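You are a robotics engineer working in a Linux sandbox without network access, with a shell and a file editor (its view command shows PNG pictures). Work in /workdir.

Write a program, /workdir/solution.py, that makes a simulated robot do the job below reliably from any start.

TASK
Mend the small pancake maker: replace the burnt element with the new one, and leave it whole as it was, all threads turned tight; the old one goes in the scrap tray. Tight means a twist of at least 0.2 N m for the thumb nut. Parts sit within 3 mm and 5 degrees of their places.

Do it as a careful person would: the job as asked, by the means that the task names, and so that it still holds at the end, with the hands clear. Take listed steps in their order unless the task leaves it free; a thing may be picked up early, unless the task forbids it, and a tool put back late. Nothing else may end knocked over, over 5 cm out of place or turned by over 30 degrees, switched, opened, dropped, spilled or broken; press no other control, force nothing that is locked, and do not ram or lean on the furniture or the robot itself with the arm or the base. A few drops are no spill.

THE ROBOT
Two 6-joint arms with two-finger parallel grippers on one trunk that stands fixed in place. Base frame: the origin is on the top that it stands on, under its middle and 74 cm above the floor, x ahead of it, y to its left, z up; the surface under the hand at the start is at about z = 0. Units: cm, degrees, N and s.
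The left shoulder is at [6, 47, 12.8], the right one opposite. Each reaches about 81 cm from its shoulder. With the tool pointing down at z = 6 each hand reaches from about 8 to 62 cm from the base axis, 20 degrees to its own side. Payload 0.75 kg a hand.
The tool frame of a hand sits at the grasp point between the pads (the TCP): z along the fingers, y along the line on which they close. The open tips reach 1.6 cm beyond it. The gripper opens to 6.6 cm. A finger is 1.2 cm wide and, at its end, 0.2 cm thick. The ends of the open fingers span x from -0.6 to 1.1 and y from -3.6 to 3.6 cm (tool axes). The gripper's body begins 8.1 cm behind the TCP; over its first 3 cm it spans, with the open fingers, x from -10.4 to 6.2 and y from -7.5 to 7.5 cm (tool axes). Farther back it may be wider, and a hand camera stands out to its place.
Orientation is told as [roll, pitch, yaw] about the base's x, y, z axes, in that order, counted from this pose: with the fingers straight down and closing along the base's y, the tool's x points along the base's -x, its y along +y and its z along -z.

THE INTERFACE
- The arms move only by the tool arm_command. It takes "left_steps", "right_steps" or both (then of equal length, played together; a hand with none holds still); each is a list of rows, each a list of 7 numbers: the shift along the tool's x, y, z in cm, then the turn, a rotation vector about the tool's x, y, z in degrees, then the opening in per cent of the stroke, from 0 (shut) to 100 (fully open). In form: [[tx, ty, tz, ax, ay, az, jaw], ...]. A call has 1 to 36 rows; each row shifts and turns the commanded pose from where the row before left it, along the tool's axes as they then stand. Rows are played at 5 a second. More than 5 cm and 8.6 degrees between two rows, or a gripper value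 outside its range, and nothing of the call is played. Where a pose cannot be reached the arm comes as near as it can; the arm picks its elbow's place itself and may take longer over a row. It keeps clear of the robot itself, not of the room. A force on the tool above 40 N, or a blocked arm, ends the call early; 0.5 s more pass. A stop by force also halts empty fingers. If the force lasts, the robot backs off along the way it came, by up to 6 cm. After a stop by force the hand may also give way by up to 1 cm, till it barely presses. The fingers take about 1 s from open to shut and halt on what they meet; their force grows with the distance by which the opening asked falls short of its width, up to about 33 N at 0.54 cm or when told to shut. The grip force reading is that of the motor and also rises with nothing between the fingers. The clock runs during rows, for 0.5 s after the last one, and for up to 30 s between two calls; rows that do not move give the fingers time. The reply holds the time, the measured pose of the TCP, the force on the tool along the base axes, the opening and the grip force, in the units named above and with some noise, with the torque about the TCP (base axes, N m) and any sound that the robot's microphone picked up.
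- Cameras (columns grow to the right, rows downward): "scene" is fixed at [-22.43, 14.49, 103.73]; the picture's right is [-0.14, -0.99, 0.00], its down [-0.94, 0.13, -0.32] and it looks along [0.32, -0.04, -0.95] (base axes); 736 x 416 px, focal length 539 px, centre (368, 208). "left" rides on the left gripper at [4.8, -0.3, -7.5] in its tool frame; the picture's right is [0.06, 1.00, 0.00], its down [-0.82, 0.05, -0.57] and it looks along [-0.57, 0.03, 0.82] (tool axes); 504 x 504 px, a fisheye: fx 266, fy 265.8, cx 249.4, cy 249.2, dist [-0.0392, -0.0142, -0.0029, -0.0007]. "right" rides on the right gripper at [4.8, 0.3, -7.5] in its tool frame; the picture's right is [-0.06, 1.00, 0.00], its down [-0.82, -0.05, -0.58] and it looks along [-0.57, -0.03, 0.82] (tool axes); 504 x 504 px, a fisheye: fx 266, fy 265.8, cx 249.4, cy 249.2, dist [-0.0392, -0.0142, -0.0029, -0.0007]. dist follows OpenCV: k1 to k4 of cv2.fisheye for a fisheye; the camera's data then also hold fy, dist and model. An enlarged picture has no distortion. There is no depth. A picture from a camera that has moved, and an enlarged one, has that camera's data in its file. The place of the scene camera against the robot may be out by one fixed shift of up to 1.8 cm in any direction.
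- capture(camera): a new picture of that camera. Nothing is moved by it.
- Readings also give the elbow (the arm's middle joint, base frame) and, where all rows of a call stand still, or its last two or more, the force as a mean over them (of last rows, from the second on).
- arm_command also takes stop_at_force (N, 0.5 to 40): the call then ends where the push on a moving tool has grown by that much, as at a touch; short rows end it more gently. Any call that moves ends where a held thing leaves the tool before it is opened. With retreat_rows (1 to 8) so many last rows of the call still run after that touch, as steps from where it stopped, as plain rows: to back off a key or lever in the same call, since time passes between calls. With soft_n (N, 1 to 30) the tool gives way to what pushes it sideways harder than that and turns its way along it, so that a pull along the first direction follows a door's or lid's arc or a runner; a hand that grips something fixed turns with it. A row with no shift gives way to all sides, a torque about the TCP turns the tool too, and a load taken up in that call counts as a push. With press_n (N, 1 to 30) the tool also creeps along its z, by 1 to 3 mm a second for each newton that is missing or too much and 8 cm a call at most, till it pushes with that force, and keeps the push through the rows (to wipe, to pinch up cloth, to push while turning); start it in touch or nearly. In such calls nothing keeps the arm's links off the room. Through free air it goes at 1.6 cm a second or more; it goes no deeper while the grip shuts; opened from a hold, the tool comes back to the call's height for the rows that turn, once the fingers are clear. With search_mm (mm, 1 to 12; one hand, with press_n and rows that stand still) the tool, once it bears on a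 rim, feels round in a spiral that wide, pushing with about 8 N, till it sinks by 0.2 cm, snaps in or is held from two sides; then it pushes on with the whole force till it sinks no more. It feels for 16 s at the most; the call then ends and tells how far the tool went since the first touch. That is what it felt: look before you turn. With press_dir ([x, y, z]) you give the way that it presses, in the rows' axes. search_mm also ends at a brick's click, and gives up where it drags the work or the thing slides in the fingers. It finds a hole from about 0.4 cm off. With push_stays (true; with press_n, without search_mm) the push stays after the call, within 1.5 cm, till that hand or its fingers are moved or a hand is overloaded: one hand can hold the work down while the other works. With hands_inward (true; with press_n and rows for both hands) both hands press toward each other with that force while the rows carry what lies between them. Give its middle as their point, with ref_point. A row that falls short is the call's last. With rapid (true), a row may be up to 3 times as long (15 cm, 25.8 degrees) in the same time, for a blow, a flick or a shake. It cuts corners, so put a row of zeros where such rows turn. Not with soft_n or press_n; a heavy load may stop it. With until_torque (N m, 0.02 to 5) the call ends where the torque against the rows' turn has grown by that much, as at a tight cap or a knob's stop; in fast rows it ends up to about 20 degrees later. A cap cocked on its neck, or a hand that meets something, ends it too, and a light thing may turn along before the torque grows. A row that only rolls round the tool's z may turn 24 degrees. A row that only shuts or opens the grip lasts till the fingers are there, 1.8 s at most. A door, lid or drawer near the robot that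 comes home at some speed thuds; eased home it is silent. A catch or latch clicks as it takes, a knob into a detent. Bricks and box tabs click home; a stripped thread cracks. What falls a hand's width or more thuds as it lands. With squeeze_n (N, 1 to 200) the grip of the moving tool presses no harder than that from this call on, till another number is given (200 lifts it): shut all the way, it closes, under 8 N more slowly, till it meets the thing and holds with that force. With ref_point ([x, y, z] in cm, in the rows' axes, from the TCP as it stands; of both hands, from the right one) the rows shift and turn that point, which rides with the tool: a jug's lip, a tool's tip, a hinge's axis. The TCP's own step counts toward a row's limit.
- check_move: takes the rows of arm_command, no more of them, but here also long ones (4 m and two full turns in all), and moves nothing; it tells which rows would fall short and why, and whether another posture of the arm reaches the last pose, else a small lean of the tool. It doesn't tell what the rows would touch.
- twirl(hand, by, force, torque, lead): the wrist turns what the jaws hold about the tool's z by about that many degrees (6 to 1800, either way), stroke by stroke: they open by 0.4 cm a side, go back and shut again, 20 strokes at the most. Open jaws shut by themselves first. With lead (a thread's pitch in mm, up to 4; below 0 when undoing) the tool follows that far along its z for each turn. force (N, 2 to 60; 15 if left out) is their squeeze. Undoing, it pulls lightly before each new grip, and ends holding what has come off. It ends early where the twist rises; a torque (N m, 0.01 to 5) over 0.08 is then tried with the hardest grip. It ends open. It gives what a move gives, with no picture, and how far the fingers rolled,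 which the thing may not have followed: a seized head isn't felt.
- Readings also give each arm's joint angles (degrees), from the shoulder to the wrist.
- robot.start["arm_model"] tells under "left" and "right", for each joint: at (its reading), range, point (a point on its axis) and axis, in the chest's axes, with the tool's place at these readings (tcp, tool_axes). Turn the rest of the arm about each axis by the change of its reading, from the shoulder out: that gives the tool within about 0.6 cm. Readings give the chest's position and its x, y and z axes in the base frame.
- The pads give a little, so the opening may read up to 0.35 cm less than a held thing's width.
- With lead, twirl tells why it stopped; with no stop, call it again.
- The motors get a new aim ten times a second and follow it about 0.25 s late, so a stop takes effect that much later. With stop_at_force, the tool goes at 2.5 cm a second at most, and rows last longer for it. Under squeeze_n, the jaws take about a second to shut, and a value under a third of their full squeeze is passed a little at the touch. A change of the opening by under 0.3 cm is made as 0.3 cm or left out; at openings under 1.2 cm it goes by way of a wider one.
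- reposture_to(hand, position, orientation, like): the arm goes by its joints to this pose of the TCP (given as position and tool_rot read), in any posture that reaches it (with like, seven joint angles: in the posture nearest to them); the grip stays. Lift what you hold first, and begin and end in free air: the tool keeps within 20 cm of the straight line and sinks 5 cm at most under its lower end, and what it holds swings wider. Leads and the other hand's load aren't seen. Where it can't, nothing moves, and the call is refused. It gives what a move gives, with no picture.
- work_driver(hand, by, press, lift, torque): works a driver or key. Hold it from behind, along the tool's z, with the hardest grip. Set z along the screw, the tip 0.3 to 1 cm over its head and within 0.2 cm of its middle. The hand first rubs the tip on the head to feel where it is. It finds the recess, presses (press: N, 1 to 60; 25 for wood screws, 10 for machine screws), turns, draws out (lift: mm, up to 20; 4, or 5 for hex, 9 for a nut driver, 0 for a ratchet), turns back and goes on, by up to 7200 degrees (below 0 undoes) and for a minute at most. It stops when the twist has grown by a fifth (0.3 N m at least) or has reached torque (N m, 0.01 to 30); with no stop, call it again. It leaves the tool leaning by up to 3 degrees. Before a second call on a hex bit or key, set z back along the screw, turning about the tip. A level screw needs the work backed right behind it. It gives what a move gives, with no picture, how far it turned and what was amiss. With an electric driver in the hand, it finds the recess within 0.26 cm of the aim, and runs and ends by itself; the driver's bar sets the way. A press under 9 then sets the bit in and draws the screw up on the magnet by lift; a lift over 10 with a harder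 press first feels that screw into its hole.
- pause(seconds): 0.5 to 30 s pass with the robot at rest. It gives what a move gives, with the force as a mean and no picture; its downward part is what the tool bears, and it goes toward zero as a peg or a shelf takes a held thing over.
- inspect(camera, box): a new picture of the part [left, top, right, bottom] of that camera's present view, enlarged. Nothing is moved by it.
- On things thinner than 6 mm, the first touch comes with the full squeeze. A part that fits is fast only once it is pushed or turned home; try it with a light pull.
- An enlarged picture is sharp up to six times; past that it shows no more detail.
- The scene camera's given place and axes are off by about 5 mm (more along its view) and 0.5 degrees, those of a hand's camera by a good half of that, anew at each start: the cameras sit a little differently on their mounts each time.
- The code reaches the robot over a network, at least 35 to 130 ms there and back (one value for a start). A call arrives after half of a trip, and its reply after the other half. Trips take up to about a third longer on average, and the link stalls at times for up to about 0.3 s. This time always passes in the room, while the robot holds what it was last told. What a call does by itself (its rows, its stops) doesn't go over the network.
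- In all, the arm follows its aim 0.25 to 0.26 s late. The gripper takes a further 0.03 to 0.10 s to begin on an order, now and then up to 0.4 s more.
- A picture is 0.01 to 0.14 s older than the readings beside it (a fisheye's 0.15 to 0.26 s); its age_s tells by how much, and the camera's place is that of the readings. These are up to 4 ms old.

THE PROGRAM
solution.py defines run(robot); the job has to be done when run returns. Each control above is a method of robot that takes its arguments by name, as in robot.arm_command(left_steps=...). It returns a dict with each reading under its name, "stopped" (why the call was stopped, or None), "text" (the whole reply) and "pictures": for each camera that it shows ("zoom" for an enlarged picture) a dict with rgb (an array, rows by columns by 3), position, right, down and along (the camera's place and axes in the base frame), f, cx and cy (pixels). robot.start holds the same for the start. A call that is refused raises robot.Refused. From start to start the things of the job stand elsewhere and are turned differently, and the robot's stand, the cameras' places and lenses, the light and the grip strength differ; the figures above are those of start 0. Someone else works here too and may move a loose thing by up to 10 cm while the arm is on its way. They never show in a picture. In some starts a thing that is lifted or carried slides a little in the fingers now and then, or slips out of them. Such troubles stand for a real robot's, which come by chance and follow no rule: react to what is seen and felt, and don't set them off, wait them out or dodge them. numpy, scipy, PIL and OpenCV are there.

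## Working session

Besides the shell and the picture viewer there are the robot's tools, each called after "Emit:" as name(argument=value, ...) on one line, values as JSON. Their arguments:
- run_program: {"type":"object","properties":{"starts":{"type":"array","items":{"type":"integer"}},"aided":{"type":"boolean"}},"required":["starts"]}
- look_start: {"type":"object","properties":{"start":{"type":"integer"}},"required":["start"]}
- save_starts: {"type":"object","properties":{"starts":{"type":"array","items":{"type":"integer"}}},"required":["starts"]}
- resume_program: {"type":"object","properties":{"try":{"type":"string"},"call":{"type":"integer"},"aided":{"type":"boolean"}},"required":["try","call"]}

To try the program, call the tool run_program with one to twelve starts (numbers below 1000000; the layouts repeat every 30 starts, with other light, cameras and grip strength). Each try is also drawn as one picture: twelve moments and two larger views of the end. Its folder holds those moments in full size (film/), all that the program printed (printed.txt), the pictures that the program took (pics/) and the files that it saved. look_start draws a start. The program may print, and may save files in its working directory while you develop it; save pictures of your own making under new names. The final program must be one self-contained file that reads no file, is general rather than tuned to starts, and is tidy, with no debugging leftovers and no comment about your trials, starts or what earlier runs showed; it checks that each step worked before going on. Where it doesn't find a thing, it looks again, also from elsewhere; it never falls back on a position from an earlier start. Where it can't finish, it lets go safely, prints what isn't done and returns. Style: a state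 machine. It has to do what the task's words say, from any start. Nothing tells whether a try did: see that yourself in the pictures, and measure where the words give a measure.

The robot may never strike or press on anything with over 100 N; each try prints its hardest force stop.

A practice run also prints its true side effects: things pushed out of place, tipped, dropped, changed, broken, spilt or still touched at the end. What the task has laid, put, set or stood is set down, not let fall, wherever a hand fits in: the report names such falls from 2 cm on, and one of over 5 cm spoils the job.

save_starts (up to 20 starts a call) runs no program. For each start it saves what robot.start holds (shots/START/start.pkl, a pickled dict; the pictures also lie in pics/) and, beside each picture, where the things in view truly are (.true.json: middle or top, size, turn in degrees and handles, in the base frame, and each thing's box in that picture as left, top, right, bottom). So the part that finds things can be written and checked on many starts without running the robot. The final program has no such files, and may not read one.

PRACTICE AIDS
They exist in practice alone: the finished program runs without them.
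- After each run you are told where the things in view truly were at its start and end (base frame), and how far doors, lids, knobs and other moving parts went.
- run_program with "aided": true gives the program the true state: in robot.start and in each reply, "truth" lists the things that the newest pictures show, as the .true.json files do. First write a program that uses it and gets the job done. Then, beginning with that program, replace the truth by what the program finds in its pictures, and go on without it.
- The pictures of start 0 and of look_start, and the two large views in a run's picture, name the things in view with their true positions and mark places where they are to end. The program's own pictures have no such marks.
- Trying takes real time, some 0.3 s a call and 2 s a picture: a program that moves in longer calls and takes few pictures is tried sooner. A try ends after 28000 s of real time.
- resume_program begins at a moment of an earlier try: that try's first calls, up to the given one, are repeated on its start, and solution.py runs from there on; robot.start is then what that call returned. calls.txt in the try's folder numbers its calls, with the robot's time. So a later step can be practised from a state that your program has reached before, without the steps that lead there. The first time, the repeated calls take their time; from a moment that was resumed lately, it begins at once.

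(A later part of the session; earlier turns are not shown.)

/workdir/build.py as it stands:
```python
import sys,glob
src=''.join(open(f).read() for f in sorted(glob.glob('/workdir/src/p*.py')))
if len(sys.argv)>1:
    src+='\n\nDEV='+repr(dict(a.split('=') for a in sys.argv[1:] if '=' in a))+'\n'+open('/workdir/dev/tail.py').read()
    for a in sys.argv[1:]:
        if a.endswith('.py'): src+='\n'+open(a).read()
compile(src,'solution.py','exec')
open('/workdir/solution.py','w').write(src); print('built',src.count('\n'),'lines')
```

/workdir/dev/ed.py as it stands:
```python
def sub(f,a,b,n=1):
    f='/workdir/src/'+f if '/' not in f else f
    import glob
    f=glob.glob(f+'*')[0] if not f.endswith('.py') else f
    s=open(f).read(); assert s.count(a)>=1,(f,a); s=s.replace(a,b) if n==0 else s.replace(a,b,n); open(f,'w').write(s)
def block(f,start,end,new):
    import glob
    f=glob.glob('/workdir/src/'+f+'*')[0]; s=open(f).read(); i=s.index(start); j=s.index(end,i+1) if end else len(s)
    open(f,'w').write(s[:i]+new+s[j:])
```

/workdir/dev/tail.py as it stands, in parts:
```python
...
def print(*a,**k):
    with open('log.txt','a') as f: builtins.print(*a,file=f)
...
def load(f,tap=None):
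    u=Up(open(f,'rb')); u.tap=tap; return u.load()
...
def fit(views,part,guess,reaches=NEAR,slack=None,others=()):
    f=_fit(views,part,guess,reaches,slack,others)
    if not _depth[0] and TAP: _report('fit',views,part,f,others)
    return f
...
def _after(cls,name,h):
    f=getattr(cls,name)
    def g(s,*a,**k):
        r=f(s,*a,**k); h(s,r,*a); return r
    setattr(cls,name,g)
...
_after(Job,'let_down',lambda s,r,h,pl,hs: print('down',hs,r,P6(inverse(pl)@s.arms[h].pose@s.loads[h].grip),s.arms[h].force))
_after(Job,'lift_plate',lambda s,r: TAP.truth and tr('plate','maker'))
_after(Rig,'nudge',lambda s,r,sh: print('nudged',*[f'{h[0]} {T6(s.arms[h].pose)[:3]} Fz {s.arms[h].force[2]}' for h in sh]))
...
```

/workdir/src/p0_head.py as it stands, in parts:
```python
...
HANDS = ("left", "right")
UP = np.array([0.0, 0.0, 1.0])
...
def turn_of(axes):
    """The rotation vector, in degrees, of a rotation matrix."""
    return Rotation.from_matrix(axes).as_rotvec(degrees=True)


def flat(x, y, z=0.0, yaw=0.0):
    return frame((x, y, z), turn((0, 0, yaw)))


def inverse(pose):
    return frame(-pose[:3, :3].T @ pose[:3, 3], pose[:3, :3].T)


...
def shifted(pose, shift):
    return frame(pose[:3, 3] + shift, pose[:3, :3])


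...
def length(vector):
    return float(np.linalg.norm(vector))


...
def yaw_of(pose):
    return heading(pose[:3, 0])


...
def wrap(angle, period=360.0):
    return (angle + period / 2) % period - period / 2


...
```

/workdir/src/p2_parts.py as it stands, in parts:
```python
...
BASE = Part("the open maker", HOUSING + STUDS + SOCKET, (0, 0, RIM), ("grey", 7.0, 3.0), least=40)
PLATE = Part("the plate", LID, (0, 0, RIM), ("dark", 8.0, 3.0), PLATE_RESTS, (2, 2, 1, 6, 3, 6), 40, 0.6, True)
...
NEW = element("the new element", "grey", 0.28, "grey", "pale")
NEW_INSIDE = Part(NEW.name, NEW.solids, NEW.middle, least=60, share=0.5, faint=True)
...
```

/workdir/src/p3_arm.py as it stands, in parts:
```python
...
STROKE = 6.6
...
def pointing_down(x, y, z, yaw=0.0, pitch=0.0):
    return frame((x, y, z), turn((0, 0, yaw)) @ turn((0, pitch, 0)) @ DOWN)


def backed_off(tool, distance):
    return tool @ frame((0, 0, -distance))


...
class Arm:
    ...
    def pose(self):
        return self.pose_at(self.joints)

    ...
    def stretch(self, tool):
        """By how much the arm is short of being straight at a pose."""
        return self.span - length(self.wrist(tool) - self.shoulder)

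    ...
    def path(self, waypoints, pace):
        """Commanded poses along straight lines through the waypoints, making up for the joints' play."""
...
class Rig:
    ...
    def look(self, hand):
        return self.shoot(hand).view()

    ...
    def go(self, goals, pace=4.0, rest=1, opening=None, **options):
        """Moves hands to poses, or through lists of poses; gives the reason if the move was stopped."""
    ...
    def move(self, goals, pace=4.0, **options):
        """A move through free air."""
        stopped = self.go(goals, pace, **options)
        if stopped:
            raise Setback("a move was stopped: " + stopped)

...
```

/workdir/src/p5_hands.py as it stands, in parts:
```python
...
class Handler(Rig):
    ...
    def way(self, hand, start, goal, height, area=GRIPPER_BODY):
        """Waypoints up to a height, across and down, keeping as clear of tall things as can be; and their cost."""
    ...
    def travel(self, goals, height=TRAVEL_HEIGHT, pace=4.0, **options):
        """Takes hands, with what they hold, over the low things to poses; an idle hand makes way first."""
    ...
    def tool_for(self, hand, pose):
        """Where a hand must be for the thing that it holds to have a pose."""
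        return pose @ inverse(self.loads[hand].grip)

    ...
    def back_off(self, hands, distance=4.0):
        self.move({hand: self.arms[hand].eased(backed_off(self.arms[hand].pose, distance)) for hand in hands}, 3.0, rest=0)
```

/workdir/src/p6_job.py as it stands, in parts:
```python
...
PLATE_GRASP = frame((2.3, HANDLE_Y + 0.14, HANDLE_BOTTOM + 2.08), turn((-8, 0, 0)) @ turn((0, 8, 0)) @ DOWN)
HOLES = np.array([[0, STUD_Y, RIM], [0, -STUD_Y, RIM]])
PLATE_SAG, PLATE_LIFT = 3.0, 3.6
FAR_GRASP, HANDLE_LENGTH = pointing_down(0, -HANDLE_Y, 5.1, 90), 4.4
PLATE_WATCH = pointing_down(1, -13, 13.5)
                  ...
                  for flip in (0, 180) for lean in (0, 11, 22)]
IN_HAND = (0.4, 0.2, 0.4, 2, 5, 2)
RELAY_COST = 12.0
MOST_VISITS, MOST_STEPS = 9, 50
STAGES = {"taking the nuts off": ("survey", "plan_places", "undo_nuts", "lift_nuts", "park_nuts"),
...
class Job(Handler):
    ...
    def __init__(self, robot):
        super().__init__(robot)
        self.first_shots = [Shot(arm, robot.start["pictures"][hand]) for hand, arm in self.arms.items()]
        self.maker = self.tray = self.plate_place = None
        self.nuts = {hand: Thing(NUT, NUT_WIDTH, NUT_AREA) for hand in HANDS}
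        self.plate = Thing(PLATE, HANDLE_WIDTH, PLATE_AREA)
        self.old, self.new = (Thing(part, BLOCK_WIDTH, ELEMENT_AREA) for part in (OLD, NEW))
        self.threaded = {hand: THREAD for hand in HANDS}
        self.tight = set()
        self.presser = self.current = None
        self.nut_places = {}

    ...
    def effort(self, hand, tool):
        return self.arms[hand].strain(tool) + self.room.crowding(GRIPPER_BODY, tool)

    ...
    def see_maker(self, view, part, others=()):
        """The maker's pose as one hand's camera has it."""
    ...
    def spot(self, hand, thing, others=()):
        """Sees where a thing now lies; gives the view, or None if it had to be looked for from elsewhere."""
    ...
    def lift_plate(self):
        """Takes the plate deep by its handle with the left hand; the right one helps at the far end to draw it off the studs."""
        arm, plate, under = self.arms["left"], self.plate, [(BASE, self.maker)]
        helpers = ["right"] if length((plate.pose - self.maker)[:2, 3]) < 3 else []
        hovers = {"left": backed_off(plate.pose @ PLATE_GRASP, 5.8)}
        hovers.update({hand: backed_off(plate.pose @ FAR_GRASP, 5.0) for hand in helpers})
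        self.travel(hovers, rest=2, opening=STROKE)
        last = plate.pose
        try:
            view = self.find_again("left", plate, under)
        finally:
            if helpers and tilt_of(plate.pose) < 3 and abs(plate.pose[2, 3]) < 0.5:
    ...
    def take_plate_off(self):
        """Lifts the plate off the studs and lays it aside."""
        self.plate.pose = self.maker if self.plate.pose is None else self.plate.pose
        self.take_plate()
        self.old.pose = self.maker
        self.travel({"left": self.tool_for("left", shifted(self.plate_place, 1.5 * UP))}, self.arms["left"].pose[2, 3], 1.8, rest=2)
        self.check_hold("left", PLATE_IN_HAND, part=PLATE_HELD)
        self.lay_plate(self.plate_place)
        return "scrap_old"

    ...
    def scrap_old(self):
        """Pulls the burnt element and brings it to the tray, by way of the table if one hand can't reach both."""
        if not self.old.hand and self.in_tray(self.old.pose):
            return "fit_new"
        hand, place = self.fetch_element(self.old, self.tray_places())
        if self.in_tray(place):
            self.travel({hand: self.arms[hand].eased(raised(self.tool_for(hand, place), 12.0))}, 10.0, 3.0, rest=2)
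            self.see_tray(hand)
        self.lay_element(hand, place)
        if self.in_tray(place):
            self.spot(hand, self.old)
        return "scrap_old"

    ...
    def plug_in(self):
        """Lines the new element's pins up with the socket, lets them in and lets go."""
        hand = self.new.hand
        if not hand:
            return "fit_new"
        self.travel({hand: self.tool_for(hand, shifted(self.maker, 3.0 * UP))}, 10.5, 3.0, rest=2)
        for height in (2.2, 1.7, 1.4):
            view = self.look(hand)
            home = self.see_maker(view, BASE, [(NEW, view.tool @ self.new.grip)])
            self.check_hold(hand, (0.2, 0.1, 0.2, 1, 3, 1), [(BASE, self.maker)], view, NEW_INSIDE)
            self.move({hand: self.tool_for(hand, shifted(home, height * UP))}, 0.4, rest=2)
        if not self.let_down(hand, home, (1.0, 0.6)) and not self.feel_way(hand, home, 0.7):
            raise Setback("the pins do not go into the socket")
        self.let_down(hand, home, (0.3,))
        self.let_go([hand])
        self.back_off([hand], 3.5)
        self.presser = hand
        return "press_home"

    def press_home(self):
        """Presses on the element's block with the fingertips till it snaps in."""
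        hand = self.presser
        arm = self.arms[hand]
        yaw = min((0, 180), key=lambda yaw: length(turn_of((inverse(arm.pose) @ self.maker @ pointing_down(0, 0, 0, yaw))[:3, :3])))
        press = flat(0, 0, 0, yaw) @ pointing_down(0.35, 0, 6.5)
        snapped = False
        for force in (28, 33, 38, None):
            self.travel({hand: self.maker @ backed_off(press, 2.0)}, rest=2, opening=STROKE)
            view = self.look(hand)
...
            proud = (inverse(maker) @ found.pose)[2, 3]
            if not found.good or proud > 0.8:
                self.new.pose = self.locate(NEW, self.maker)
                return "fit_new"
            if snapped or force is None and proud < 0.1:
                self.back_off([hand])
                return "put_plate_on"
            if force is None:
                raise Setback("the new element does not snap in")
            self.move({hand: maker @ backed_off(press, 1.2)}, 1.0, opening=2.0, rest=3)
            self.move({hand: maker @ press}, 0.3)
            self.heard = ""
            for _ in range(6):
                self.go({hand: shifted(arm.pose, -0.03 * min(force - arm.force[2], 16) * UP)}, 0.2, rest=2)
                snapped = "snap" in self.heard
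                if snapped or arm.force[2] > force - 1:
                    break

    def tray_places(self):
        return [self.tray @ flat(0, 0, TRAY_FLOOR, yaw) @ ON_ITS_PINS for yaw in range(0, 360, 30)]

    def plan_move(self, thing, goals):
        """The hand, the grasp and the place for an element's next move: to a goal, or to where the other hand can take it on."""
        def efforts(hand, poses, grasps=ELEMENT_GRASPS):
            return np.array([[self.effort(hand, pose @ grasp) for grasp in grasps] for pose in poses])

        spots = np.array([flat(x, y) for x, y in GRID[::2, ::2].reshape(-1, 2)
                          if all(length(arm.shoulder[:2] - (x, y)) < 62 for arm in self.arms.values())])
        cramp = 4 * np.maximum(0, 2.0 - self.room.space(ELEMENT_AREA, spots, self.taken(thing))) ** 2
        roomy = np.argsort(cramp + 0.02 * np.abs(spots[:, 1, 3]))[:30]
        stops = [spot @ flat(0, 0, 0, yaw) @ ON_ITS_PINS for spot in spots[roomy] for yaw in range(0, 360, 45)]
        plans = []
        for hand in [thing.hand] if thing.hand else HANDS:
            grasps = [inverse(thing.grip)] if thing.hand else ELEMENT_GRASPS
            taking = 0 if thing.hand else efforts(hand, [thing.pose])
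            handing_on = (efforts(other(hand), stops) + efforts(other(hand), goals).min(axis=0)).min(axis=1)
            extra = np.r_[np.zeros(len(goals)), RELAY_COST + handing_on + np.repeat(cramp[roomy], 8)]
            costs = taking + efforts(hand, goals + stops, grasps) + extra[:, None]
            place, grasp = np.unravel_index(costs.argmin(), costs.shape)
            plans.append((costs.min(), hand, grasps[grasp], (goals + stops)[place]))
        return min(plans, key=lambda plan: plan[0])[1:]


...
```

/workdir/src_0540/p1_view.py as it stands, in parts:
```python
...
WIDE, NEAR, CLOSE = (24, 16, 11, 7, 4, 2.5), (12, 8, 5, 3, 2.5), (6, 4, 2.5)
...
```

```bash
cd /workdir; sed -n '/== take_plate_off/,$p' runs/048_start102/log.txt | grep -v -E "TRUE (thumb|scrap|burnt)" | cut -c1-190 | head -130
```

```text
== take_plate_off at call 53 t 120 real 174
   (55) fit PLATE: [31.23  5.61 -0.   -0.3  -0.46  0.07] mid [31.19  5.63  4.48] share 0.90 n 135
   (55) fit PLATE: [31.19  5.63 -0.   -0.09 -0.03  0.1 ] mid [31.19  5.64  4.48] share 0.89 n 133
   (56) fit PLATE: [30.95  5.71 -0.01  0.29  0.16 -0.12] mid [30.97  5.68  4.47] share 0.90 n 191
   (62) fit PLATE: [31.14  5.52  0.01 -0.07 -0.02  0.58] mid [31.14  5.52  4.49] share 0.95 n 91
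      TRUE well plate [31.4, 6.0, 7.5] yaw -91.0 tilt 5 
      TRUE small pancake maker [31.5, 5.9, 2.9] yaw -89.0 tilt 0 
   (69) fit PLATE_HELD: [31.07  5.74  3.1   0.52 -4.66 -0.71] mid [32.9  20.08  7.59] share 0.99 n 89
   (71) fit PLATE_HELD: [30.58  5.8   3.58  0.2  -0.22 -1.06] mid [32.83 20.14  7.83] share 0.98 n 88
   (75) fit PLATE_HELD: [ 17.3   18.85  -1.7   -0.84  -1.25 -59.77] mid [30.71 24.46  2.52] share 0.97 n 91
== scrap_old at call 78 t 159 real 224
plan right [ -0.18   0.     5.08   0.   -22.     0.  ] [ 42.42 -22.05  -0.96 -34.24   0.17 176.15]
   (81) fit OLD: [31.12  5.55 -0.02  0.08  0.4   0.81] mid [31.15  5.54  3.58] share 0.91 n 220
   (86) fit OLD: [31.09  5.54 -0.02  0.05  0.53  0.73] mid [31.13  5.53  3.58] share 0.86 n 409
   [92 182.2] arm_command 9 {} r:[31.04, 6.37, 7.08] F[-0.5, -0.9, -3.3] M[0.11, -0.08, 0.06] o4.12  ['heard: pop']
   (93) fit OLD: [30.94  5.38  2.27 -0.68  1.17  0.23] mid [31.02  5.42  5.87] share 0.89 n 159
   (95) fit TRAY: [ 40.71 -21.82   0.06   0.08   0.16 179.76] mid [ 40.71 -21.82   2.06] share 1.00 n 61
   (97) fit OLD: [ 42.61 -22.09  -0.24 -36.93   0.84 176.06] mid [ 41.16 -22.06   3.06] share 0.80 n 153
   (101) fit OLD: [ 42.07 -21.74  -0.58 -34.29  -0.09 176.41] mid [ 40.72 -21.74   2.76] share 0.84 n 201
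== scrap_old at call 101 t 196 real 268
== fit_new at call 101 t 196 real 268
plan right [ -0.83   0.     4.82 -34.35  -0.   176.69] [31.23  5.61  0.    0.    0.    0.07]
   (103) fit NEW: [ 14.45 -21.4   -1.74  18.94  15.8  -97.33] mid [ 14.23 -22.72   1.6 ] share 0.94 n 250
   (105) fit NEW: [ 14.47 -21.43  -1.72  18.89  15.38 -97.47] mid [ 14.24 -22.73   1.63] share 0.94 n 457
   (109) fit NEW: [ 14.31 -21.4    1.61  18.95  16.86 -97.43] mid [ 14.12 -22.76   4.94] share 0.75 n 140
== plug_in at call 109 t 209 real 285
   (111) fit BASE: [30.76  5.66 -0.1   0.05  0.51  0.96] mid [30.8   5.66  4.38] share 0.89 n 162
   (111) fit NEW_INSIDE: [30.79  5.86  2.54  0.02  0.96  0.3 ] mid [30.85  5.86  6.14] share 0.74 n 136
   (113) fit BASE: [30.76  5.68 -0.1  -0.03  0.48  0.97] mid [30.8   5.68  4.38] share 0.82 n 143
   (113) fit NEW_INSIDE: [30.52  5.52  1.25 -0.35  0.41  0.59] mid [30.55  5.55  4.85] share 0.76 n 140
   (115) fit BASE: [30.76  5.65 -0.1  -0.08  0.46  0.97] mid [30.79  5.65  4.38] share 0.80 n 148
   (115) fit NEW_INSIDE: [30.36  5.82  1.64  0.36  0.81  0.81] mid [30.41  5.79  5.24] share 0.73 n 135
down (1.0, 0.6) True [ 0.22 -0.22  0.57 -0.28  0.06 -0.25] [-0.2 -3.2 -0.2]
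down (0.3,) True [ 0.26 -0.11  0.33  0.09  0.07 -0.49] [ 0.4 -1.8  3.5]
== press_home at call 121 t 229 real 310
   (123) fit BASE: [30.76  5.9   0.01  0.29  0.44  0.87] mid [30.79  5.88  4.49] share 0.95 n 232
   (123) fit NEW_INSIDE: [30.81  5.98  0.2   1.    0.11 -0.25] mid [30.82  5.91  3.8 ] share 0.79 n 184
   (133) fit BASE: [30.78  5.93  0.04  0.26  0.29  0.92] mid [30.8   5.91  4.52] share 0.97 n 166
   (133) fit NEW_INSIDE: [30.87  5.98  0.22  0.75 -0.25  0.79] mid [30.85  5.93  3.81] share 0.78 n 175
   (143) fit BASE: [30.77  5.94  0.04  0.25  0.37  0.89] mid [30.8   5.92  4.52] share 0.95 n 186
   (143) fit NEW_INSIDE: [30.79  6.04  0.15  1.17  0.57  0.38] mid [30.82  5.96  3.75] share 0.81 n 183
   (153) fit BASE: [30.98  6.31  0.51  0.8  -0.11  0.97] mid [30.97  6.25  4.99] share 0.96 n 157
   (153) fit NEW_INSIDE: [30.95  6.37  0.6   1.73  0.19  1.3 ] mid [30.96  6.26  4.19] share 0.82 n 181
== put_plate_on at call 154 t 281 real 367
   (157) fit PLATE: [ 16.99  19.27  -3.21  -0.04  -0.03 -60.08] mid [16.99 19.27  1.27] share 0.95 n 147
   (157) fit PLATE: [ 16.99  19.27  -3.24  -0.03  -0.   -60.08] mid [16.99 19.27  1.24] share 0.96 n 150
   (162) fit PLATE: [ 16.91  19.38  -3.25   0.03   0.01 -59.91] mid [16.91 19.38  1.23] share 0.88 n 86
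      TRUE well plate [17.6, 20.1, 2.2] yaw -151.0 tilt 15 
      TRUE small pancake maker [31.5, 5.9, 2.9] yaw -89.0 tilt 0 
   (166) fit PLATE_HELD: [ 16.94  19.61  -0.77   0.05  -3.36 -61.56] mid [30.34 24.83  3.94] share 0.46 n 43 BAD
   (166) fit PLATE_HELD: [ 17.41  18.71  -1.49  -7.05 -14.41 -61.27] mid [30.37 24.81  3.41] share 0.87 n 111
   [167 303.5] arm_command 9 {} l:[31.53, 24.42, 7.03] F[0.8, -0.2, 1.6] M[0.06, 0.05, 0.0] o0.0 stopped in row 5 (left hand): the held thing left the tool; the commanded pose is now the  
put_plate_on: a move was stopped: stopped in row 5 (left hand): the held thing left the tool; the commanded pose is now the measured one
== recover at call 167 t 304 real 387
      TRUE well plate [17.2, 19.4, 0.9] yaw -152.0 tilt 0 
      TRUE new element [31.5, 5.9, 3.1] yaw -87.0 tilt 0 
      TRUE small pancake maker [31.5, 5.9, 2.9] yaw -89.0 tilt 0 
   (172) search PLATE: [ 16.36  19.06  -3.25   0.4   -0.24 117.49] mid [16.38 19.03  1.23] share 1.00 n 244
== put_plate_on at call 172 t 310 real 394
   (175) fit PLATE: [ 16.13  19.46  -3.33   0.07  -1.13 117.61] mid [16.1  19.39  1.15] share 0.94 n 150
   (175) fit PLATE: [ 16.11  19.38  -3.27  -0.03  -0.07 117.7 ] mid [16.11 19.38  1.21] share 0.92 n 170
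   (180) fit PLATE: [ 16.12  19.33  -3.38   0.03  -0.12 117.5 ] mid [16.12 19.33  1.1 ] share 0.88 n 88
      TRUE well plate [17.0, 19.5, 3.7] yaw -153.0 tilt 11 
      TRUE small pancake maker [31.5, 5.9, 2.9] yaw -89.0 tilt 0 
   (184) fit PLATE_HELD: [ 15.68  19.82  -0.6    7.03  -3.76 116.27] mid [ 2.15 14.77  3.91] share 0.88 n 86
   (186) fit PLATE_HELD: [ 15.63  19.8    3.2    5.5   -1.35 116.63] mid [ 2.13 14.86  7.91] share 0.99 n 100
   (188) fit PLATE_HELD: [ 15.74  19.63   3.46   1.19  -0.23 117.3 ] mid [ 2.09 14.75  7.78] share 0.97 n 98
   [190 343.6] arm_command 36 {} l:[26.57, 15.34, 8.72] F[0.5, -0.4, -0.4] M[-0.02, 0.06, -0.01] o0.0 r:[32.73, -6.05, 13.01] F[-1.4, -2.5, -0.8] M[0.1, -0.04, 0.0] o6.6 stopped in row 30 (l
put_plate_on: a move was stopped: stopped in row 30 (left hand): the held thing left the tool; the commanded pose is now the measured one
== recover at call 190 t 344 real 432
      TRUE well plate [23.6, 30.6, 0.9] yaw -73.0 tilt 0 
      TRUE new element [31.5, 5.9, 3.1] yaw -87.0 tilt 0 
      TRUE small pancake maker [31.5, 5.9, 2.9] yaw -89.0 tilt 0 
   (196) search PLATE: [22.86 30.24 -3.28  0.41 -1.41 17.19] mid [22.76 30.19  1.2 ] share 0.89 n 155
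== put_plate_on at call 196 t 354 real 444
   (198) fit PLATE: [23.26 30.52 -2.92 -0.02 -1.17 17.02] mid [23.17 30.51  1.56] share 0.95 n 173
   (198) fit PLATE: [23.18 30.51 -3.14  0.08  0.01 17.03] mid [23.18 30.51  1.34] share 0.90 n 172
   (203) fit PLATE: [23.11 30.65 -3.1   0.2   0.04 17.18] mid [23.11 30.64  1.38] share 0.95 n 93
      TRUE well plate [23.2, 30.7, 4.1] yaw -74.0 tilt 5 
      TRUE small pancake maker [31.5, 5.9, 2.9] yaw -89.0 tilt 0 
   (207) fit PLATE_HELD: [23.09 30.79 -0.07  1.12 -4.4  16.25] mid [20.66 45.05  4.4 ] share 0.99 n 92
   (209) fit PLATE_HELD: [22.96 30.78  3.69 -0.06 -1.57 16.77] mid [20.6  45.13  7.87] share 0.97 n 90
   (213) fit BASE: [30.27  6.43 -0.   -0.1   0.01  1.26] mid [30.27  6.43  4.48] share 0.05 n 8 BAD
   (213) fit BASE: [30.16  5.45 -0.01  0.01  0.03 -2.59] mid [30.17  5.45  4.47] share 0.15 n 23 BAD
   (213) search BASE: none
   (215) search BASE: [30.74  2.62 -0.15  0.59 -0.14  2.37] mid [30.73  2.57  4.33] share 0.60 n 147
put_plate_on: the maker was not where it had been
== recover at call 215 t 383 real 485
      TRUE well plate [33.4, 8.5, 6.7] yaw -93.0 tilt 3 
      TRUE new element [31.4, 3.1, 3.1] yaw -86.0 tilt 0 
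      TRUE small pancake maker [31.5, 3.0, 2.9] yaw -88.0 tilt 0 
== put_plate_on at call 218 t 386 real 490
   (219) fit PLATE_HELD: [33.08  8.34  2.31  3.14 -2.81 -2.54] mid [35.48 22.39  7.4 ] share 0.98 n 95
   (221) fit PLATE_HELD: [32.9   8.34  2.49  2.98 -2.35 -2.26] mid [35.27 22.41  7.52] share 0.98 n 100
   (223) fit PLATE_HELD: [32.95  8.32  2.8   2.76 -3.25 -2.27] mid [35.26 22.41  7.81] share 0.92 n 108
   (227) fit BASE: [30.89  2.9   0.04 -0.01  0.06  2.21] mid [30.89  2.9   4.52] share 0.08 n 10 BAD
   (227) fit BASE: [30.8   3.43  0.07 -0.06  0.08  4.12] mid [30.81  3.43  4.55] share 0.12 n 15 BAD
   (227) search BASE: none
   (229) search BASE: none
   (231) search BASE: none
   (233) search BASE: none
   (235) search BASE: [ 31.12  -2.78  -0.25   0.69  -0.32 174.44] mid [31.15 -2.8   4.23] share 0.60 n 107
put_plate_on: the maker was not where it had been
== recover at call 235 t 410 real 536
      TRUE well plate [32.4, 3.4, 6.8] yaw -92.0 tilt 4 
      TRUE new element [32.0, -2.1, 3.1] yaw -94.0 tilt 0 
      TRUE small pancake maker [32.0, -2.1, 2.9] yaw -96.0 tilt 0 
== put_plate_on at call 238 t 413 real 541
   (239) fit PLATE_HELD: [32.08  2.96  3.25 -0.27 -2.95 -1.67] mid [34.28 17.32  7.49] share 0.76 n 93
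   (241) fit PLATE_HELD: [31.46  3.23  2.85  4.04  3.72 -1.77] mid [34.2  17.23  7.9 ] share 0.92 n 133
   (243) fit PLATE_HELD: [31.62  3.03  2.56  2.53  0.8  -1.66] mid [34.1  17.16  7.36] share 0.92 n 145
   (247) fit BASE: [31.06 -2.8  -0.   -0.01  0.01 -5.58] mid [31.06 -2.8   4.48] share 0.03 n 5 BAD
   (247) fit BASE: [32.43 -4.73  0.09 -0.03 -0.08 -4.42] mid [32.43 -4.73  4.57] share 0.10 n 15 BAD
   (247) search BASE: none
   (249) search BASE: none
   (251) search BASE: none
   (253) search BASE: none
   (255) search BASE: [ 31.63  -7.83  -0.46   0.53   0.05 -15.23] mid [31.63 -7.87  4.02] share 0.59 n 145
put_plate_on: the maker was not where it had been
== recover at call 255 t 437 real 588
      TRUE well plate [33.5, -1.8, 7.1] yaw -101.0 tilt 5 
      TRUE new element [32.4, -7.2, 3.1] yaw -104.0 tilt 0 
      TRUE small pancake maker [32.4, -7.1, 2.9] yaw -105.0 tilt 0 
END call 256 t 437.0 real 589
```

```bash
cd /workdir; grep -E "TRUE new" runs/047_start103/log.txt | tail -3; for s in 100 101 104; do grep -E "PLATE_HELD|TRUE well" runs/048_start$s/log.txt | cut -c1-120 | head -9; echo; done; ls runs/048_start102/pics | tr '\n' ' ' | cut -c1-900; sed -n '158,168p' runs/048_start102/calls.txt | cut -c1-200
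python3 - <<'EOF'
import cv2,glob,numpy as np
fs=sorted(glob.glob('/workdir/runs/048_start102/fits/1[68][246]*PLATE*.jpg')); print(fs)
ims=[cv2.resize(cv2.imread(f),(560,560)) for f in fs[:6]]
ims+= [ims[0]*0]*(6-len(ims))
cv2.imwrite('/tmp/a.png',np.vstack([np.hstack(ims[:3]),np.hstack(ims[3:6])]))
EOF
```

```text
      TRUE new element [26.5, 11.1, 3.1] yaw -90.0 tilt 0 
      TRUE new element [26.5, 11.1, 2.9] yaw -90.0 tilt 0 
      TRUE well plate [26.4, 11.4, 7.4] yaw -92.0 tilt 4 
   (73) fit PLATE_HELD: [27.09 11.36  3.42 -0.9  -3.41 -0.92] mid [29.07 25.79  7.51] share 0.99 n 87
   (75) fit PLATE_HELD: [26.55 11.45  3.04  2.14  0.01 -1.34] mid [28.89 25.64  7.78] share 0.97 n 84
   (77) fit PLATE_HELD: [26.67 11.32  3.56  0.06 -1.08 -1.45] mid [28.95 25.66  7.82] share 0.98 n 85
   (81) fit PLATE_HELD: [ 12.67  23.69  -1.67  -0.59  -1.33 -44.69] mid [24.15 32.59  2.57] share 0.92 n 82
      TRUE well plate [12.2, 24.5, 3.8] yaw -136.0 tilt 4 
   (184) fit PLATE_HELD: [ 12.57  24.35  -0.64   0.98  -3.87 -45.21] mid [23.9  33.12  4.24] share 0.91 n 80
   (186) fit PLATE_HELD: [ 12.27  24.21   3.67  -0.25  -0.27 -44.76] mid [23.82 33.05  7.85] share 0.89 n 78
   (190) fit PLATE_HELD: [28.95 11.2   3.6  -0.66 -0.72  0.43] mid [30.79 25.66  7.66] share 0.93 n 184

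      TRUE well plate [16.3, 11.1, 7.3] yaw -90.0 tilt 4 
   (76) fit PLATE_HELD: [16.82 10.96  2.83  1.46 -3.12 -1.5 ] mid [18.95 25.19  7.5 ] share 0.99 n 88
   (78) fit PLATE_HELD: [16.34 10.88  3.32  0.23  0.34 -1.73] mid [18.79 25.2   7.57] share 0.98 n 86
   (82) fit PLATE_HELD: [  3.89  24.65  -1.65  -2.09  -2.27 -60.44] mid [17.34 30.22  2.48] share 0.96 n 86
      TRUE well plate [3.2, 25.3, 0.9] yaw -150.0 tilt 0 
      TRUE well plate [3.2, 25.3, 0.9] yaw -150.0 tilt 0 
      TRUE well plate [3.2, 25.3, 0.9] yaw -150.0 tilt 0 
      TRUE well plate [3.2, 25.3, 0.9] yaw -150.0 tilt 0 
      TRUE well plate [3.2, 25.3, 0.9] yaw -150.0 tilt 0 

      TRUE well plate [26.4, 11.1, 7.6] yaw -91.0 tilt 2 
   (75) fit PLATE_HELD: [26.29 11.05  3.1   0.63 -1.91 -1.92] mid [28.63 25.33  7.53] share 0.99 n 90
   (79) fit PLATE_HELD: [ 12.9   23.43  -1.49  -1.64  -2.31 -45.53] mid [24.47 32.26  2.65] share 0.94 n 85
      TRUE well plate [12.8, 24.2, 4.2] yaw -136.0 tilt 3 
   (184) fit PLATE_HELD: [ 12.95  23.9   -0.22  -1.02  -3.38 -46.65] mid [24.6  32.5   4.19] share 1.00 n 91
   (186) fit PLATE_HELD: [ 12.72  24.09   3.63   0.26   0.69 -46.31] mid [24.55 32.55  7.79] share 0.99 n 90
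   (190) fit PLATE_HELD: [28.79 11.09  3.51 -0.42 -1.29 -0.17] mid [30.74 25.52  7.65] share 0.95 n 189
   (193) fit PLATE_HELD: [26.56 10.68  2.25 -0.39 -1.28 -1.08] mid [28.74 25.07  6.4 ] share 0.95 n 216
   (196) fit PLATE_HELD: [26.37 10.79  1.47  0.05 -0.24 -0.87] mid [28.57 25.16  5.69] share 0.90 n 214

000_left.json 000_left.png 000_right.json 000_right.png 000_scene.json 000_scene.png 002_scene.json 002_scene.png 003_left.json 003_left.png 004_right.json 004_right.png 007_scene.json 007_scene.png 008_left.json 008_left.png 009_right.json 009_right.png 011_scene.json 011_scene.png 012_left.json 012_left.png 013_right.json 013_right.png 015_scene.json 015_scene.png 016_left.json 016_left.png 017_right.json 017_right.png 020_left.json 020_left.png 021_right.json 021_right.png 062_left.json 062_left.png 063_right.json 063_right.png 070_left.json 070_left.png 071_right.json 071_right.png 079_left.json 079_left.png 086_scene.json 086_scene.png 087_left.json 087_left.png 089_left.json 089_left.png 094_left.json 094_left.png 101_right.json 101_right.png 107_right.json 107_right.png 115_right.json 115_right.png 117_right.json 117_right.png 120_right.json 120_right.png 124_right.json 124_right.
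158 290.8 s arm_command
159 292.4 s arm_command
160 295.3 s arm_command
161 296.5 s arm_command
162 296.5 s capture
163 298.5 s arm_command
164 301.2 s arm_command
165 301.3 s capture
166 301.3 s capture
167 303.5 s arm_command
168 303.5 s capture
['/workdir/runs/048_start102/fits/162_066_PLATE.jpg', '/workdir/runs/048_start102/fits/166_067_PLATE_HELD.jpg', '/workdir/runs/048_start102/fits/166_068_PLATE_HELD.jpg', '/workdir/runs/048_start102/fits/184_073_PLATE_HELD.jpg', '/workdir/runs/048_start102/fits/186_074_PLATE_HELD.jpg']
```

View /tmp/a.png

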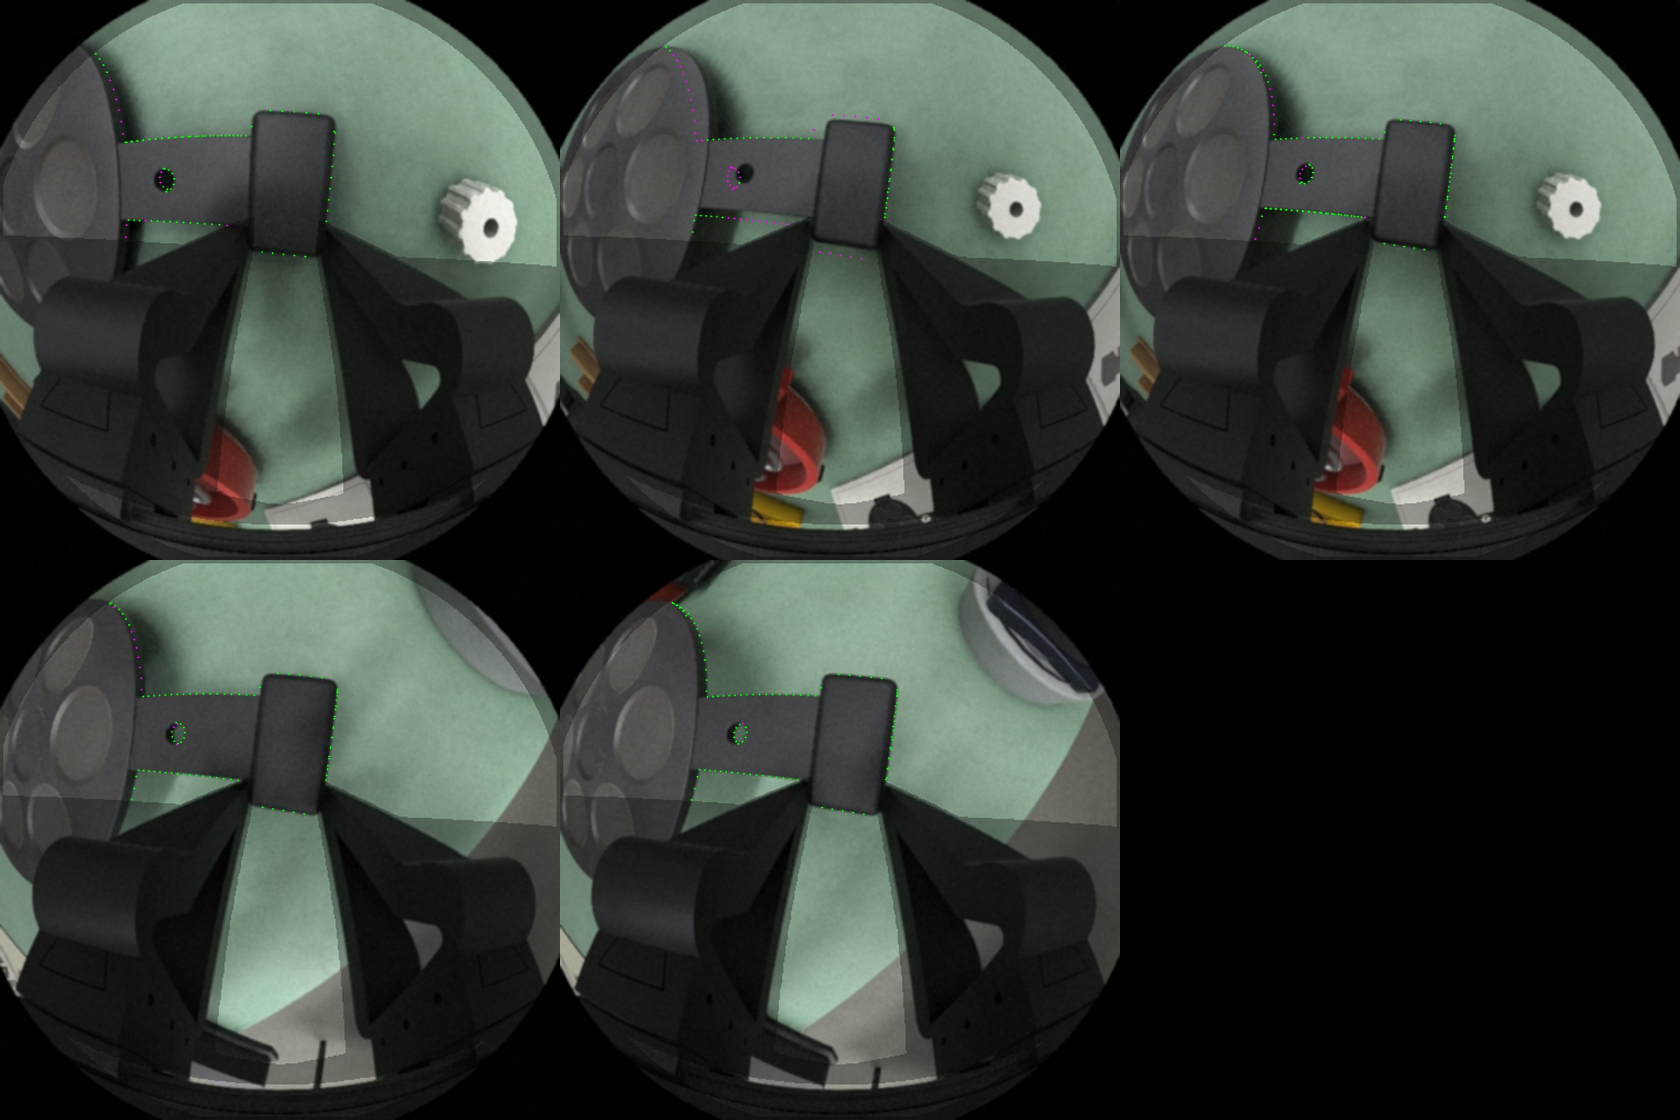

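View /workdir/runs/048_start101/film.png

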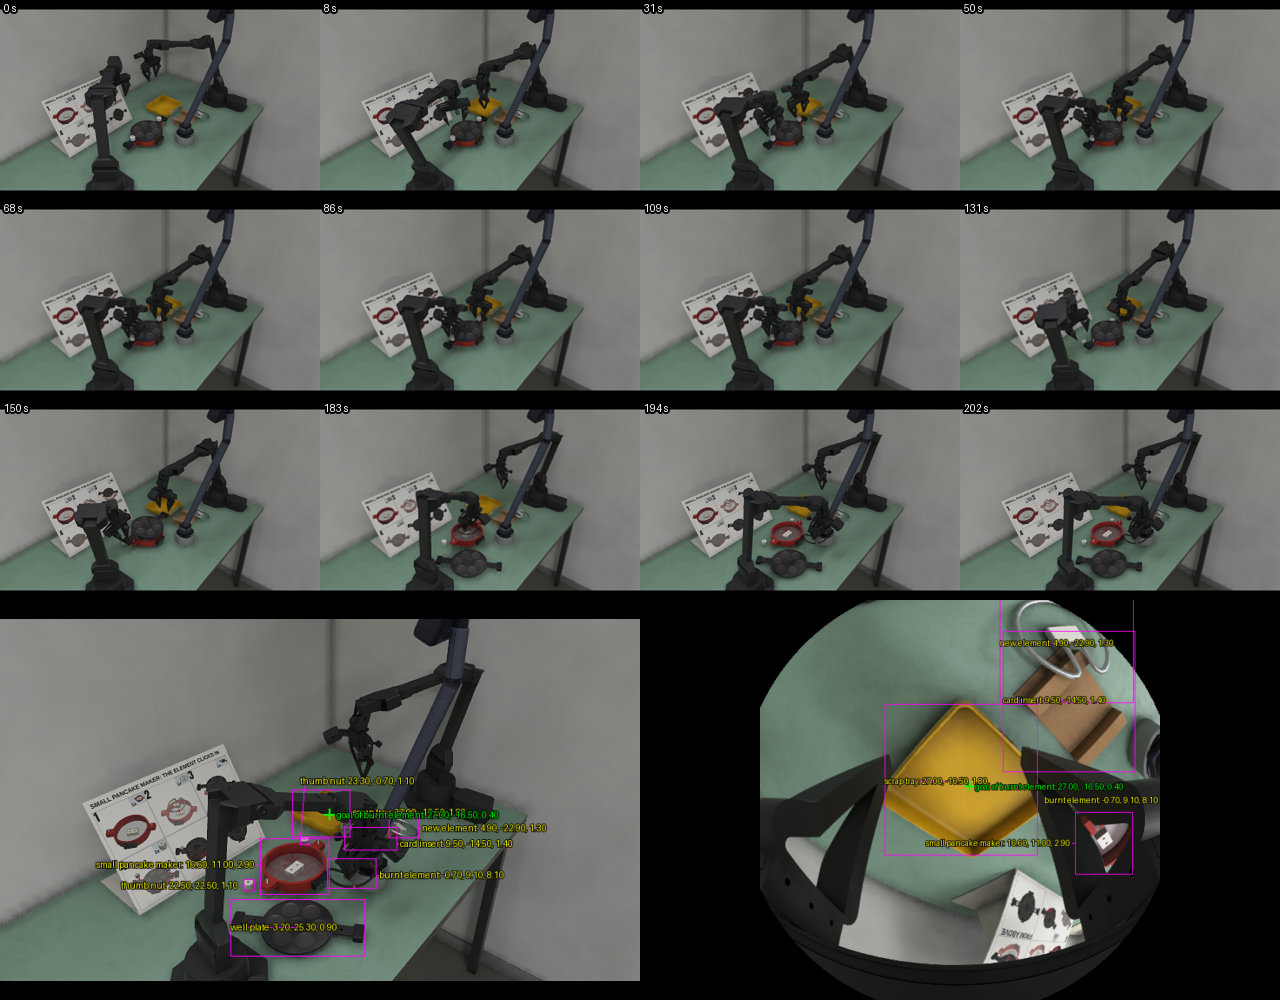

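```bash
cd /workdir; cat > /tmp/e.py <<'EOF'
import sys,re,glob; sys.path.insert(0,'/workdir/dev')
from ed import *
sub('p6','PLATE_SAG, PLATE_LIFT = 3.0, 3.6\n','PLATE_SAG, PLATE_LIFT, PLATE_TRAVEL = 3.0, 3.6, 11.0\n')
sub('p6','self.arms["left"].pose[2, 3], 1.8, rest=2)','PLATE_TRAVEL, 1.8, rest=2)',0)
sub('p6','''        helpers = ["right"] if''','''        plate.pose = min((plate.pose, plate.pose @ flat(0, 0, 0, 180)),
                         key=lambda pose: self.effort("left", pose @ PLATE_GRASP) + abs(wrap(yaw_of(pose) - yaw_of(self.maker))))
        helpers = ["right"] if''')
sub('p6','if all(length(arm.shoulder[:2] - (x, y)) < 62 for arm in self.arms.values())])','if x > TRUNK_CLEARANCE and all(length(arm.shoulder[:2] - (x, y)) < 62 for arm in self.arms.values())])')
sub('p6','RELAY_COST = 12.0\n','RELAY_COST, TRUNK_CLEARANCE = 12.0, 8.5\n')
sub('p6','self.presser = self.current = None','self.current, self.presses = None, 0')
sub('p6','        self.presser = hand\n','')
sub('p6','''            return "fit_new"
        self.travel({hand: self.tool_for(hand, shifted(self.maker, 3.0 * UP))}''','''            return "fit_new"
        self.heard = ""
        self.travel({hand: self.tool_for(hand, shifted(self.maker, 3.0 * UP))}''')
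block('p6','    def press_home(self):','    def tray_places(','''    def press_home(self):
        """Presses on the element's block with the fingertips till it is heard to snap in, harder at each try."""
        presses = [(hand, pointing_down(0.35, 0, 6.5, yaw)) for hand in HANDS for yaw in (0, 180)]
        hand, press = min(presses, key=lambda way: self.effort(way[0], self.maker @ way[1]) - self.arms[way[0]].stretch(self.maker @ way[1])
                          + 0.02 * length(turn_of((inverse(self.arms[way[0]].pose) @ self.maker @ way[1])[:3, :3])))
        arm = self.arms[hand]
        self.travel({hand: self.maker @ backed_off(press, 2.0)}, rest=2, opening=STROKE)
        view = self.look(hand)
        maker = self.see_maker(view, BASE, [(NEW, self.maker)])
        found = fit([view], NEW_INSIDE, shifted(maker, 0.1 * UP), CLOSE, (0.1, 0.1, 0.3, 2, 2, 2), [(BASE, maker)])
        if not found.good or (inverse(maker) @ found.pose)[2, 3] > 0.8:
            self.spot(hand, self.new, [(BASE, maker)])
            if length((self.new.pose - maker)[:3, 3]) > 0.8:
                return "fit_new"
        if "snap" in self.heard:
            self.back_off([hand])
            return "put_plate_on"
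        force = PRESS_FORCES[min(self.presses, len(PRESS_FORCES) - 1)]
        self.presses += 1
        self.move({hand: maker @ backed_off(press, 1.2)}, 1.0, opening=2.0, rest=3)
        self.move({hand: maker @ press}, 0.3)
        for _ in range(8):
            stopped = self.go({hand: shifted(arm.pose, -0.03 * np.clip(force - arm.force[2], 4, 16) * UP)}, 0.2, rest=2)
            if stopped or "snap" in self.heard or arm.force[2] > force - 1:
                break
        return "press_home"

''')
sub('p6','IN_HAND = (0.4, 0.2, 0.4, 2, 5, 2)\n','IN_HAND = (0.4, 0.2, 0.4, 2, 5, 2)\nPRESS_FORCES = (31, 36, 40)\n')
sub('/workdir/dev/tail.py',"_after(Job,'lift_plate'","_after(Job,'press_home',lambda s,r: print('pressed',r,s.heard,[a.force for a in s.arms.values()]))\n_after(Job,'lift_plate'")
EOF
python3 /tmp/e.py; python3 build.py rec=5 real=1300
grep -A14 "== plug_in" runs/048_start10[04]/log.txt | grep -E "NEW_INS|BASE|down" | cut -d- -f2- | cut -c1-120
python3 - <<'EOF'
import json,glob,os
for s in range(30):
    f=glob.glob(f'/workdir/shots/{s}/pics/*scene*.true.json')
    if not f: continue
    d=json.load(open(f[0])); d=d if isinstance(d,list) else d.get('things',d)
    print(s,*[f"{t['name'].split()[-1][:4]} {t['centre'][0]:.0f},{t['centre'][1]:.0f}"+(f",{t['centre'][2]:.1f} y{t['yaw']:.0f} t{t['tilt']}" if 'new' in t['name'] else '') for t in sorted(d,key=lambda t:t['name']) if 'centre' in t and t['name'] in('small pancake maker','new element','leaflet','card insert','scrap tray')],sep=' | ')
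EOF
```

```text
built 1823 lines
   (150) fit BASE: [27.04 11.19 -0.11  0.06  0.35  0.32] mid [27.07 11.18  4.37] share 0.80 n 186
   (150) fit NEW_INSIDE: [26.87 10.9   3.17 -0.52  1.48  0.39] mid [26.97 10.93  6.77] share 0.69 n 129
   (152) fit BASE: [27.06 11.21 -0.1  -0.08  0.3   0.28] mid [27.08 11.21  4.38] share 0.71 n 145
   (152) fit NEW_INSIDE: [27.01 11.23  2.19  0.76  0.15  0.77] mid [27.02 11.18  5.79] share 0.69 n 130
   (154) fit BASE: [27.05 11.21 -0.11 -0.07  0.47  0.27] mid [27.09 11.21  4.37] share 0.70 n 118
   (154) fit NEW_INSIDE: [26.87 11.12  1.66 -0.05  0.81  0.29] mid [26.92 11.13  5.26] share 0.69 n 129
down (1.0, 0.6) False [ 0.29 -0.14  1.17 -0.16 -0.51 -0.01] [ 0.7 -0.9 13.7]
down (0.3,) False [-0.01 -0.08  0.7  -0.27 -0.61 -0.04] [-1.8  3.2 -0.8]
   (163) fit BASE: [27.   11.23 -0.15 -0.2   0.31  0.22] mid [27.03 11.24  4.33] share 0.92 n 218
   (163) fit NEW_INSIDE: [27.01 11.23  0.08  0.06 -0.22 -0.75] mid [26.99 11.22  3.68] share 0.78 n 187
   (151) fit BASE: [26.71 11.01 -0.1   0.27  0.08 -0.75] mid [26.72 10.99  4.38] share 0.82 n 179
   (151) fit NEW_INSIDE: [26.19 10.92  3.41 -0.57  1.76 -1.56] mid [26.3  10.96  7.01] share 0.64 n 113
   (153) fit BASE: [26.74 11.   -0.04  0.22 -0.09 -0.77] mid [26.74 10.99  4.44] share 0.73 n 124
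   (153) fit NEW_INSIDE: [26.73 10.9   2.05  0.36 -0.02 -0.85] mid [26.73 10.88  5.65] share 0.70 n 122
   (155) fit BASE: [26.75 11.01 -0.05  0.27  0.25 -0.73] mid [26.77 10.99  4.43] share 0.71 n 106
   (155) fit NEW_INSIDE: [26.77 10.94  1.72  0.26 -0.05 -0.93] mid [26.77 10.93  5.32] share 0.69 n 122
down (1.0, 0.6) False [ 0.17 -0.11  1.13 -0.55 -0.14 -0.07] [-2.   2.6 15.8]
down (0.3,) False [-0.03 -0.11  0.67 -0.14 -0.45 -0.63] [-2.2  4.6 -1.6]
   (164) fit BASE: [26.65 10.94 -0.06 -0.01  0.17 -0.83] mid [26.66 10.94  4.42] share 0.86 n 206
   (164) fit NEW_INSIDE: [26.66 10.93  0.18 -0.15 -0.31 -0.56] mid [26.64 10.94  3.78] share 0.72 n 171
0 | inse 20,-16 | leaf 51,27 | elem 1,-14,1.5 y-58 t22 | tray 37,-16 | make 27,11
1 | inse 14,-9 | leaf 59,14 | elem 14,-9,2.1 y-107 t0 | tray 42,-22 | make 32,6
2 | inse 13,-18 | leaf 54,18 | elem 4,-22,1.5 y81 t22 | tray 42,-22 | make 32,6
3 | inse 13,-19 | leaf 58,12 | elem 11,-28,1.5 y171 t22 | tray 42,-32 | make 32,-4
4 | inse 25,-21 | leaf 62,17 | elem 8,-18,1.5 y153 t22 | tray 42,-22 | make 32,6
5 | inse 12,-23 | leaf 52,11 | elem 12,-23,2.1 y-73 t0 | tray 37,-22 | make 27,6
6 | inse 12,-15 | leaf 56,21 | elem 6,-16,1.4 y167 t17 | tray 42,-22 | make 32,6
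7 | inse 5,-23 | leaf 43,18 | elem 4,-23,2.1 y-105 t0 | tray 27,-22 | make 17,6
8 | inse 17,-26 | leaf 52,17 | elem 16,-26,2.1 y-91 t0 | tray 37,-26 | make 27,1
9 | inse 18,-19 | leaf 51,16 | elem 18,-19,2.1 y-67 t0 | tray 37,-16 | make 27,11
10 | inse 18,-16 | leaf 52,22 | elem 12,-20,1.3 y-117 t20 | tray 37,-16 | make 27,11
11 | inse 10,-14 | leaf 45,25 | elem 5,-23,1.3 y-23 t20 | tray 27,-16 | make 17,11
12 | inse 15,-13 | leaf 55,21 | elem 15,-22,1.5 y172 t22 | tray 42,-22 | make 32,6
13 | inse 8,-13 | leaf 50,22 | elem 7,-13,2.1 y-89 t0 | tray 37,-16 | make 27,11
14 | inse 18,-15 | leaf 50,24 | elem 12,-23,1.6 y-134 t8 | tray 37,-16 | make 27,11
15 | inse 14,-18 | leaf 57,18 | elem 9,-26,1.6 y-137 t8 | tray 37,-16 | make 27,11
16 | inse 17,-18 | leaf 55,16 | elem 18,-27,1.3 y-45 t20 | tray 37,-16 | make 27,11
17 | inse 12,-16 | leaf 53,19 | elem 12,-16,2.1 y-88 t0 | tray 37,-16 | make 27,11
18 | inse 20,-16 | leaf 52,20 | elem 7,-22,1.5 y-59 t22 | tray 37,-16 | make 27,11
19 | inse -0,-16 | leaf 42,27 | elem -1,-16,2.1 y-95 t0 | tray 27,-16 | make 17,11
20 | inse 8,-16 | leaf 38,23 | elem 6,-18,1.9 y20 t7 | tray 27,-16 | make 17,11
21 | inse 20,-16 | leaf 54,18 | elem 1,-18,1.5 y116 t22 | tray 37,-16 | make 27,11
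22 | inse 16,-17 | leaf 49,28 | elem 16,-17,2.1 y-78 t0 | tray 37,-16 | make 27,11
23 | inse 19,-16 | leaf 54,27 | elem 10,-16,1.5 y-18 t20 | tray 37,-16 | make 27,11
24 | inse 18,-18 | leaf 52,23 | elem 18,-17,2.1 y-106 t0 | tray 37,-16 | make 27,11
25 | inse 3,-15 | leaf 46,11 | elem 3,-15,2.1 y-98 t0 | tray 32,-22 | make 22,6
26 | inse 15,-16 | leaf 55,24 | elem 17,-24,1.5 y-167 t22 | tray 37,-16 | make 27,11
27 | inse 13,-18 | leaf 54,27 | elem 9,-26,1.6 y34 t15 | tray 37,-16 | make 27,11
28 | inse 20,-16 | leaf 48,22 | elem 6,-14,1.5 y-176 t22 | tray 37,-16 | make 27,11
29 | inse 20,-16 | leaf 55,16 | elem 7,-25,1.5 y-155 t22 | tray 37,-16 | make 27,11
```

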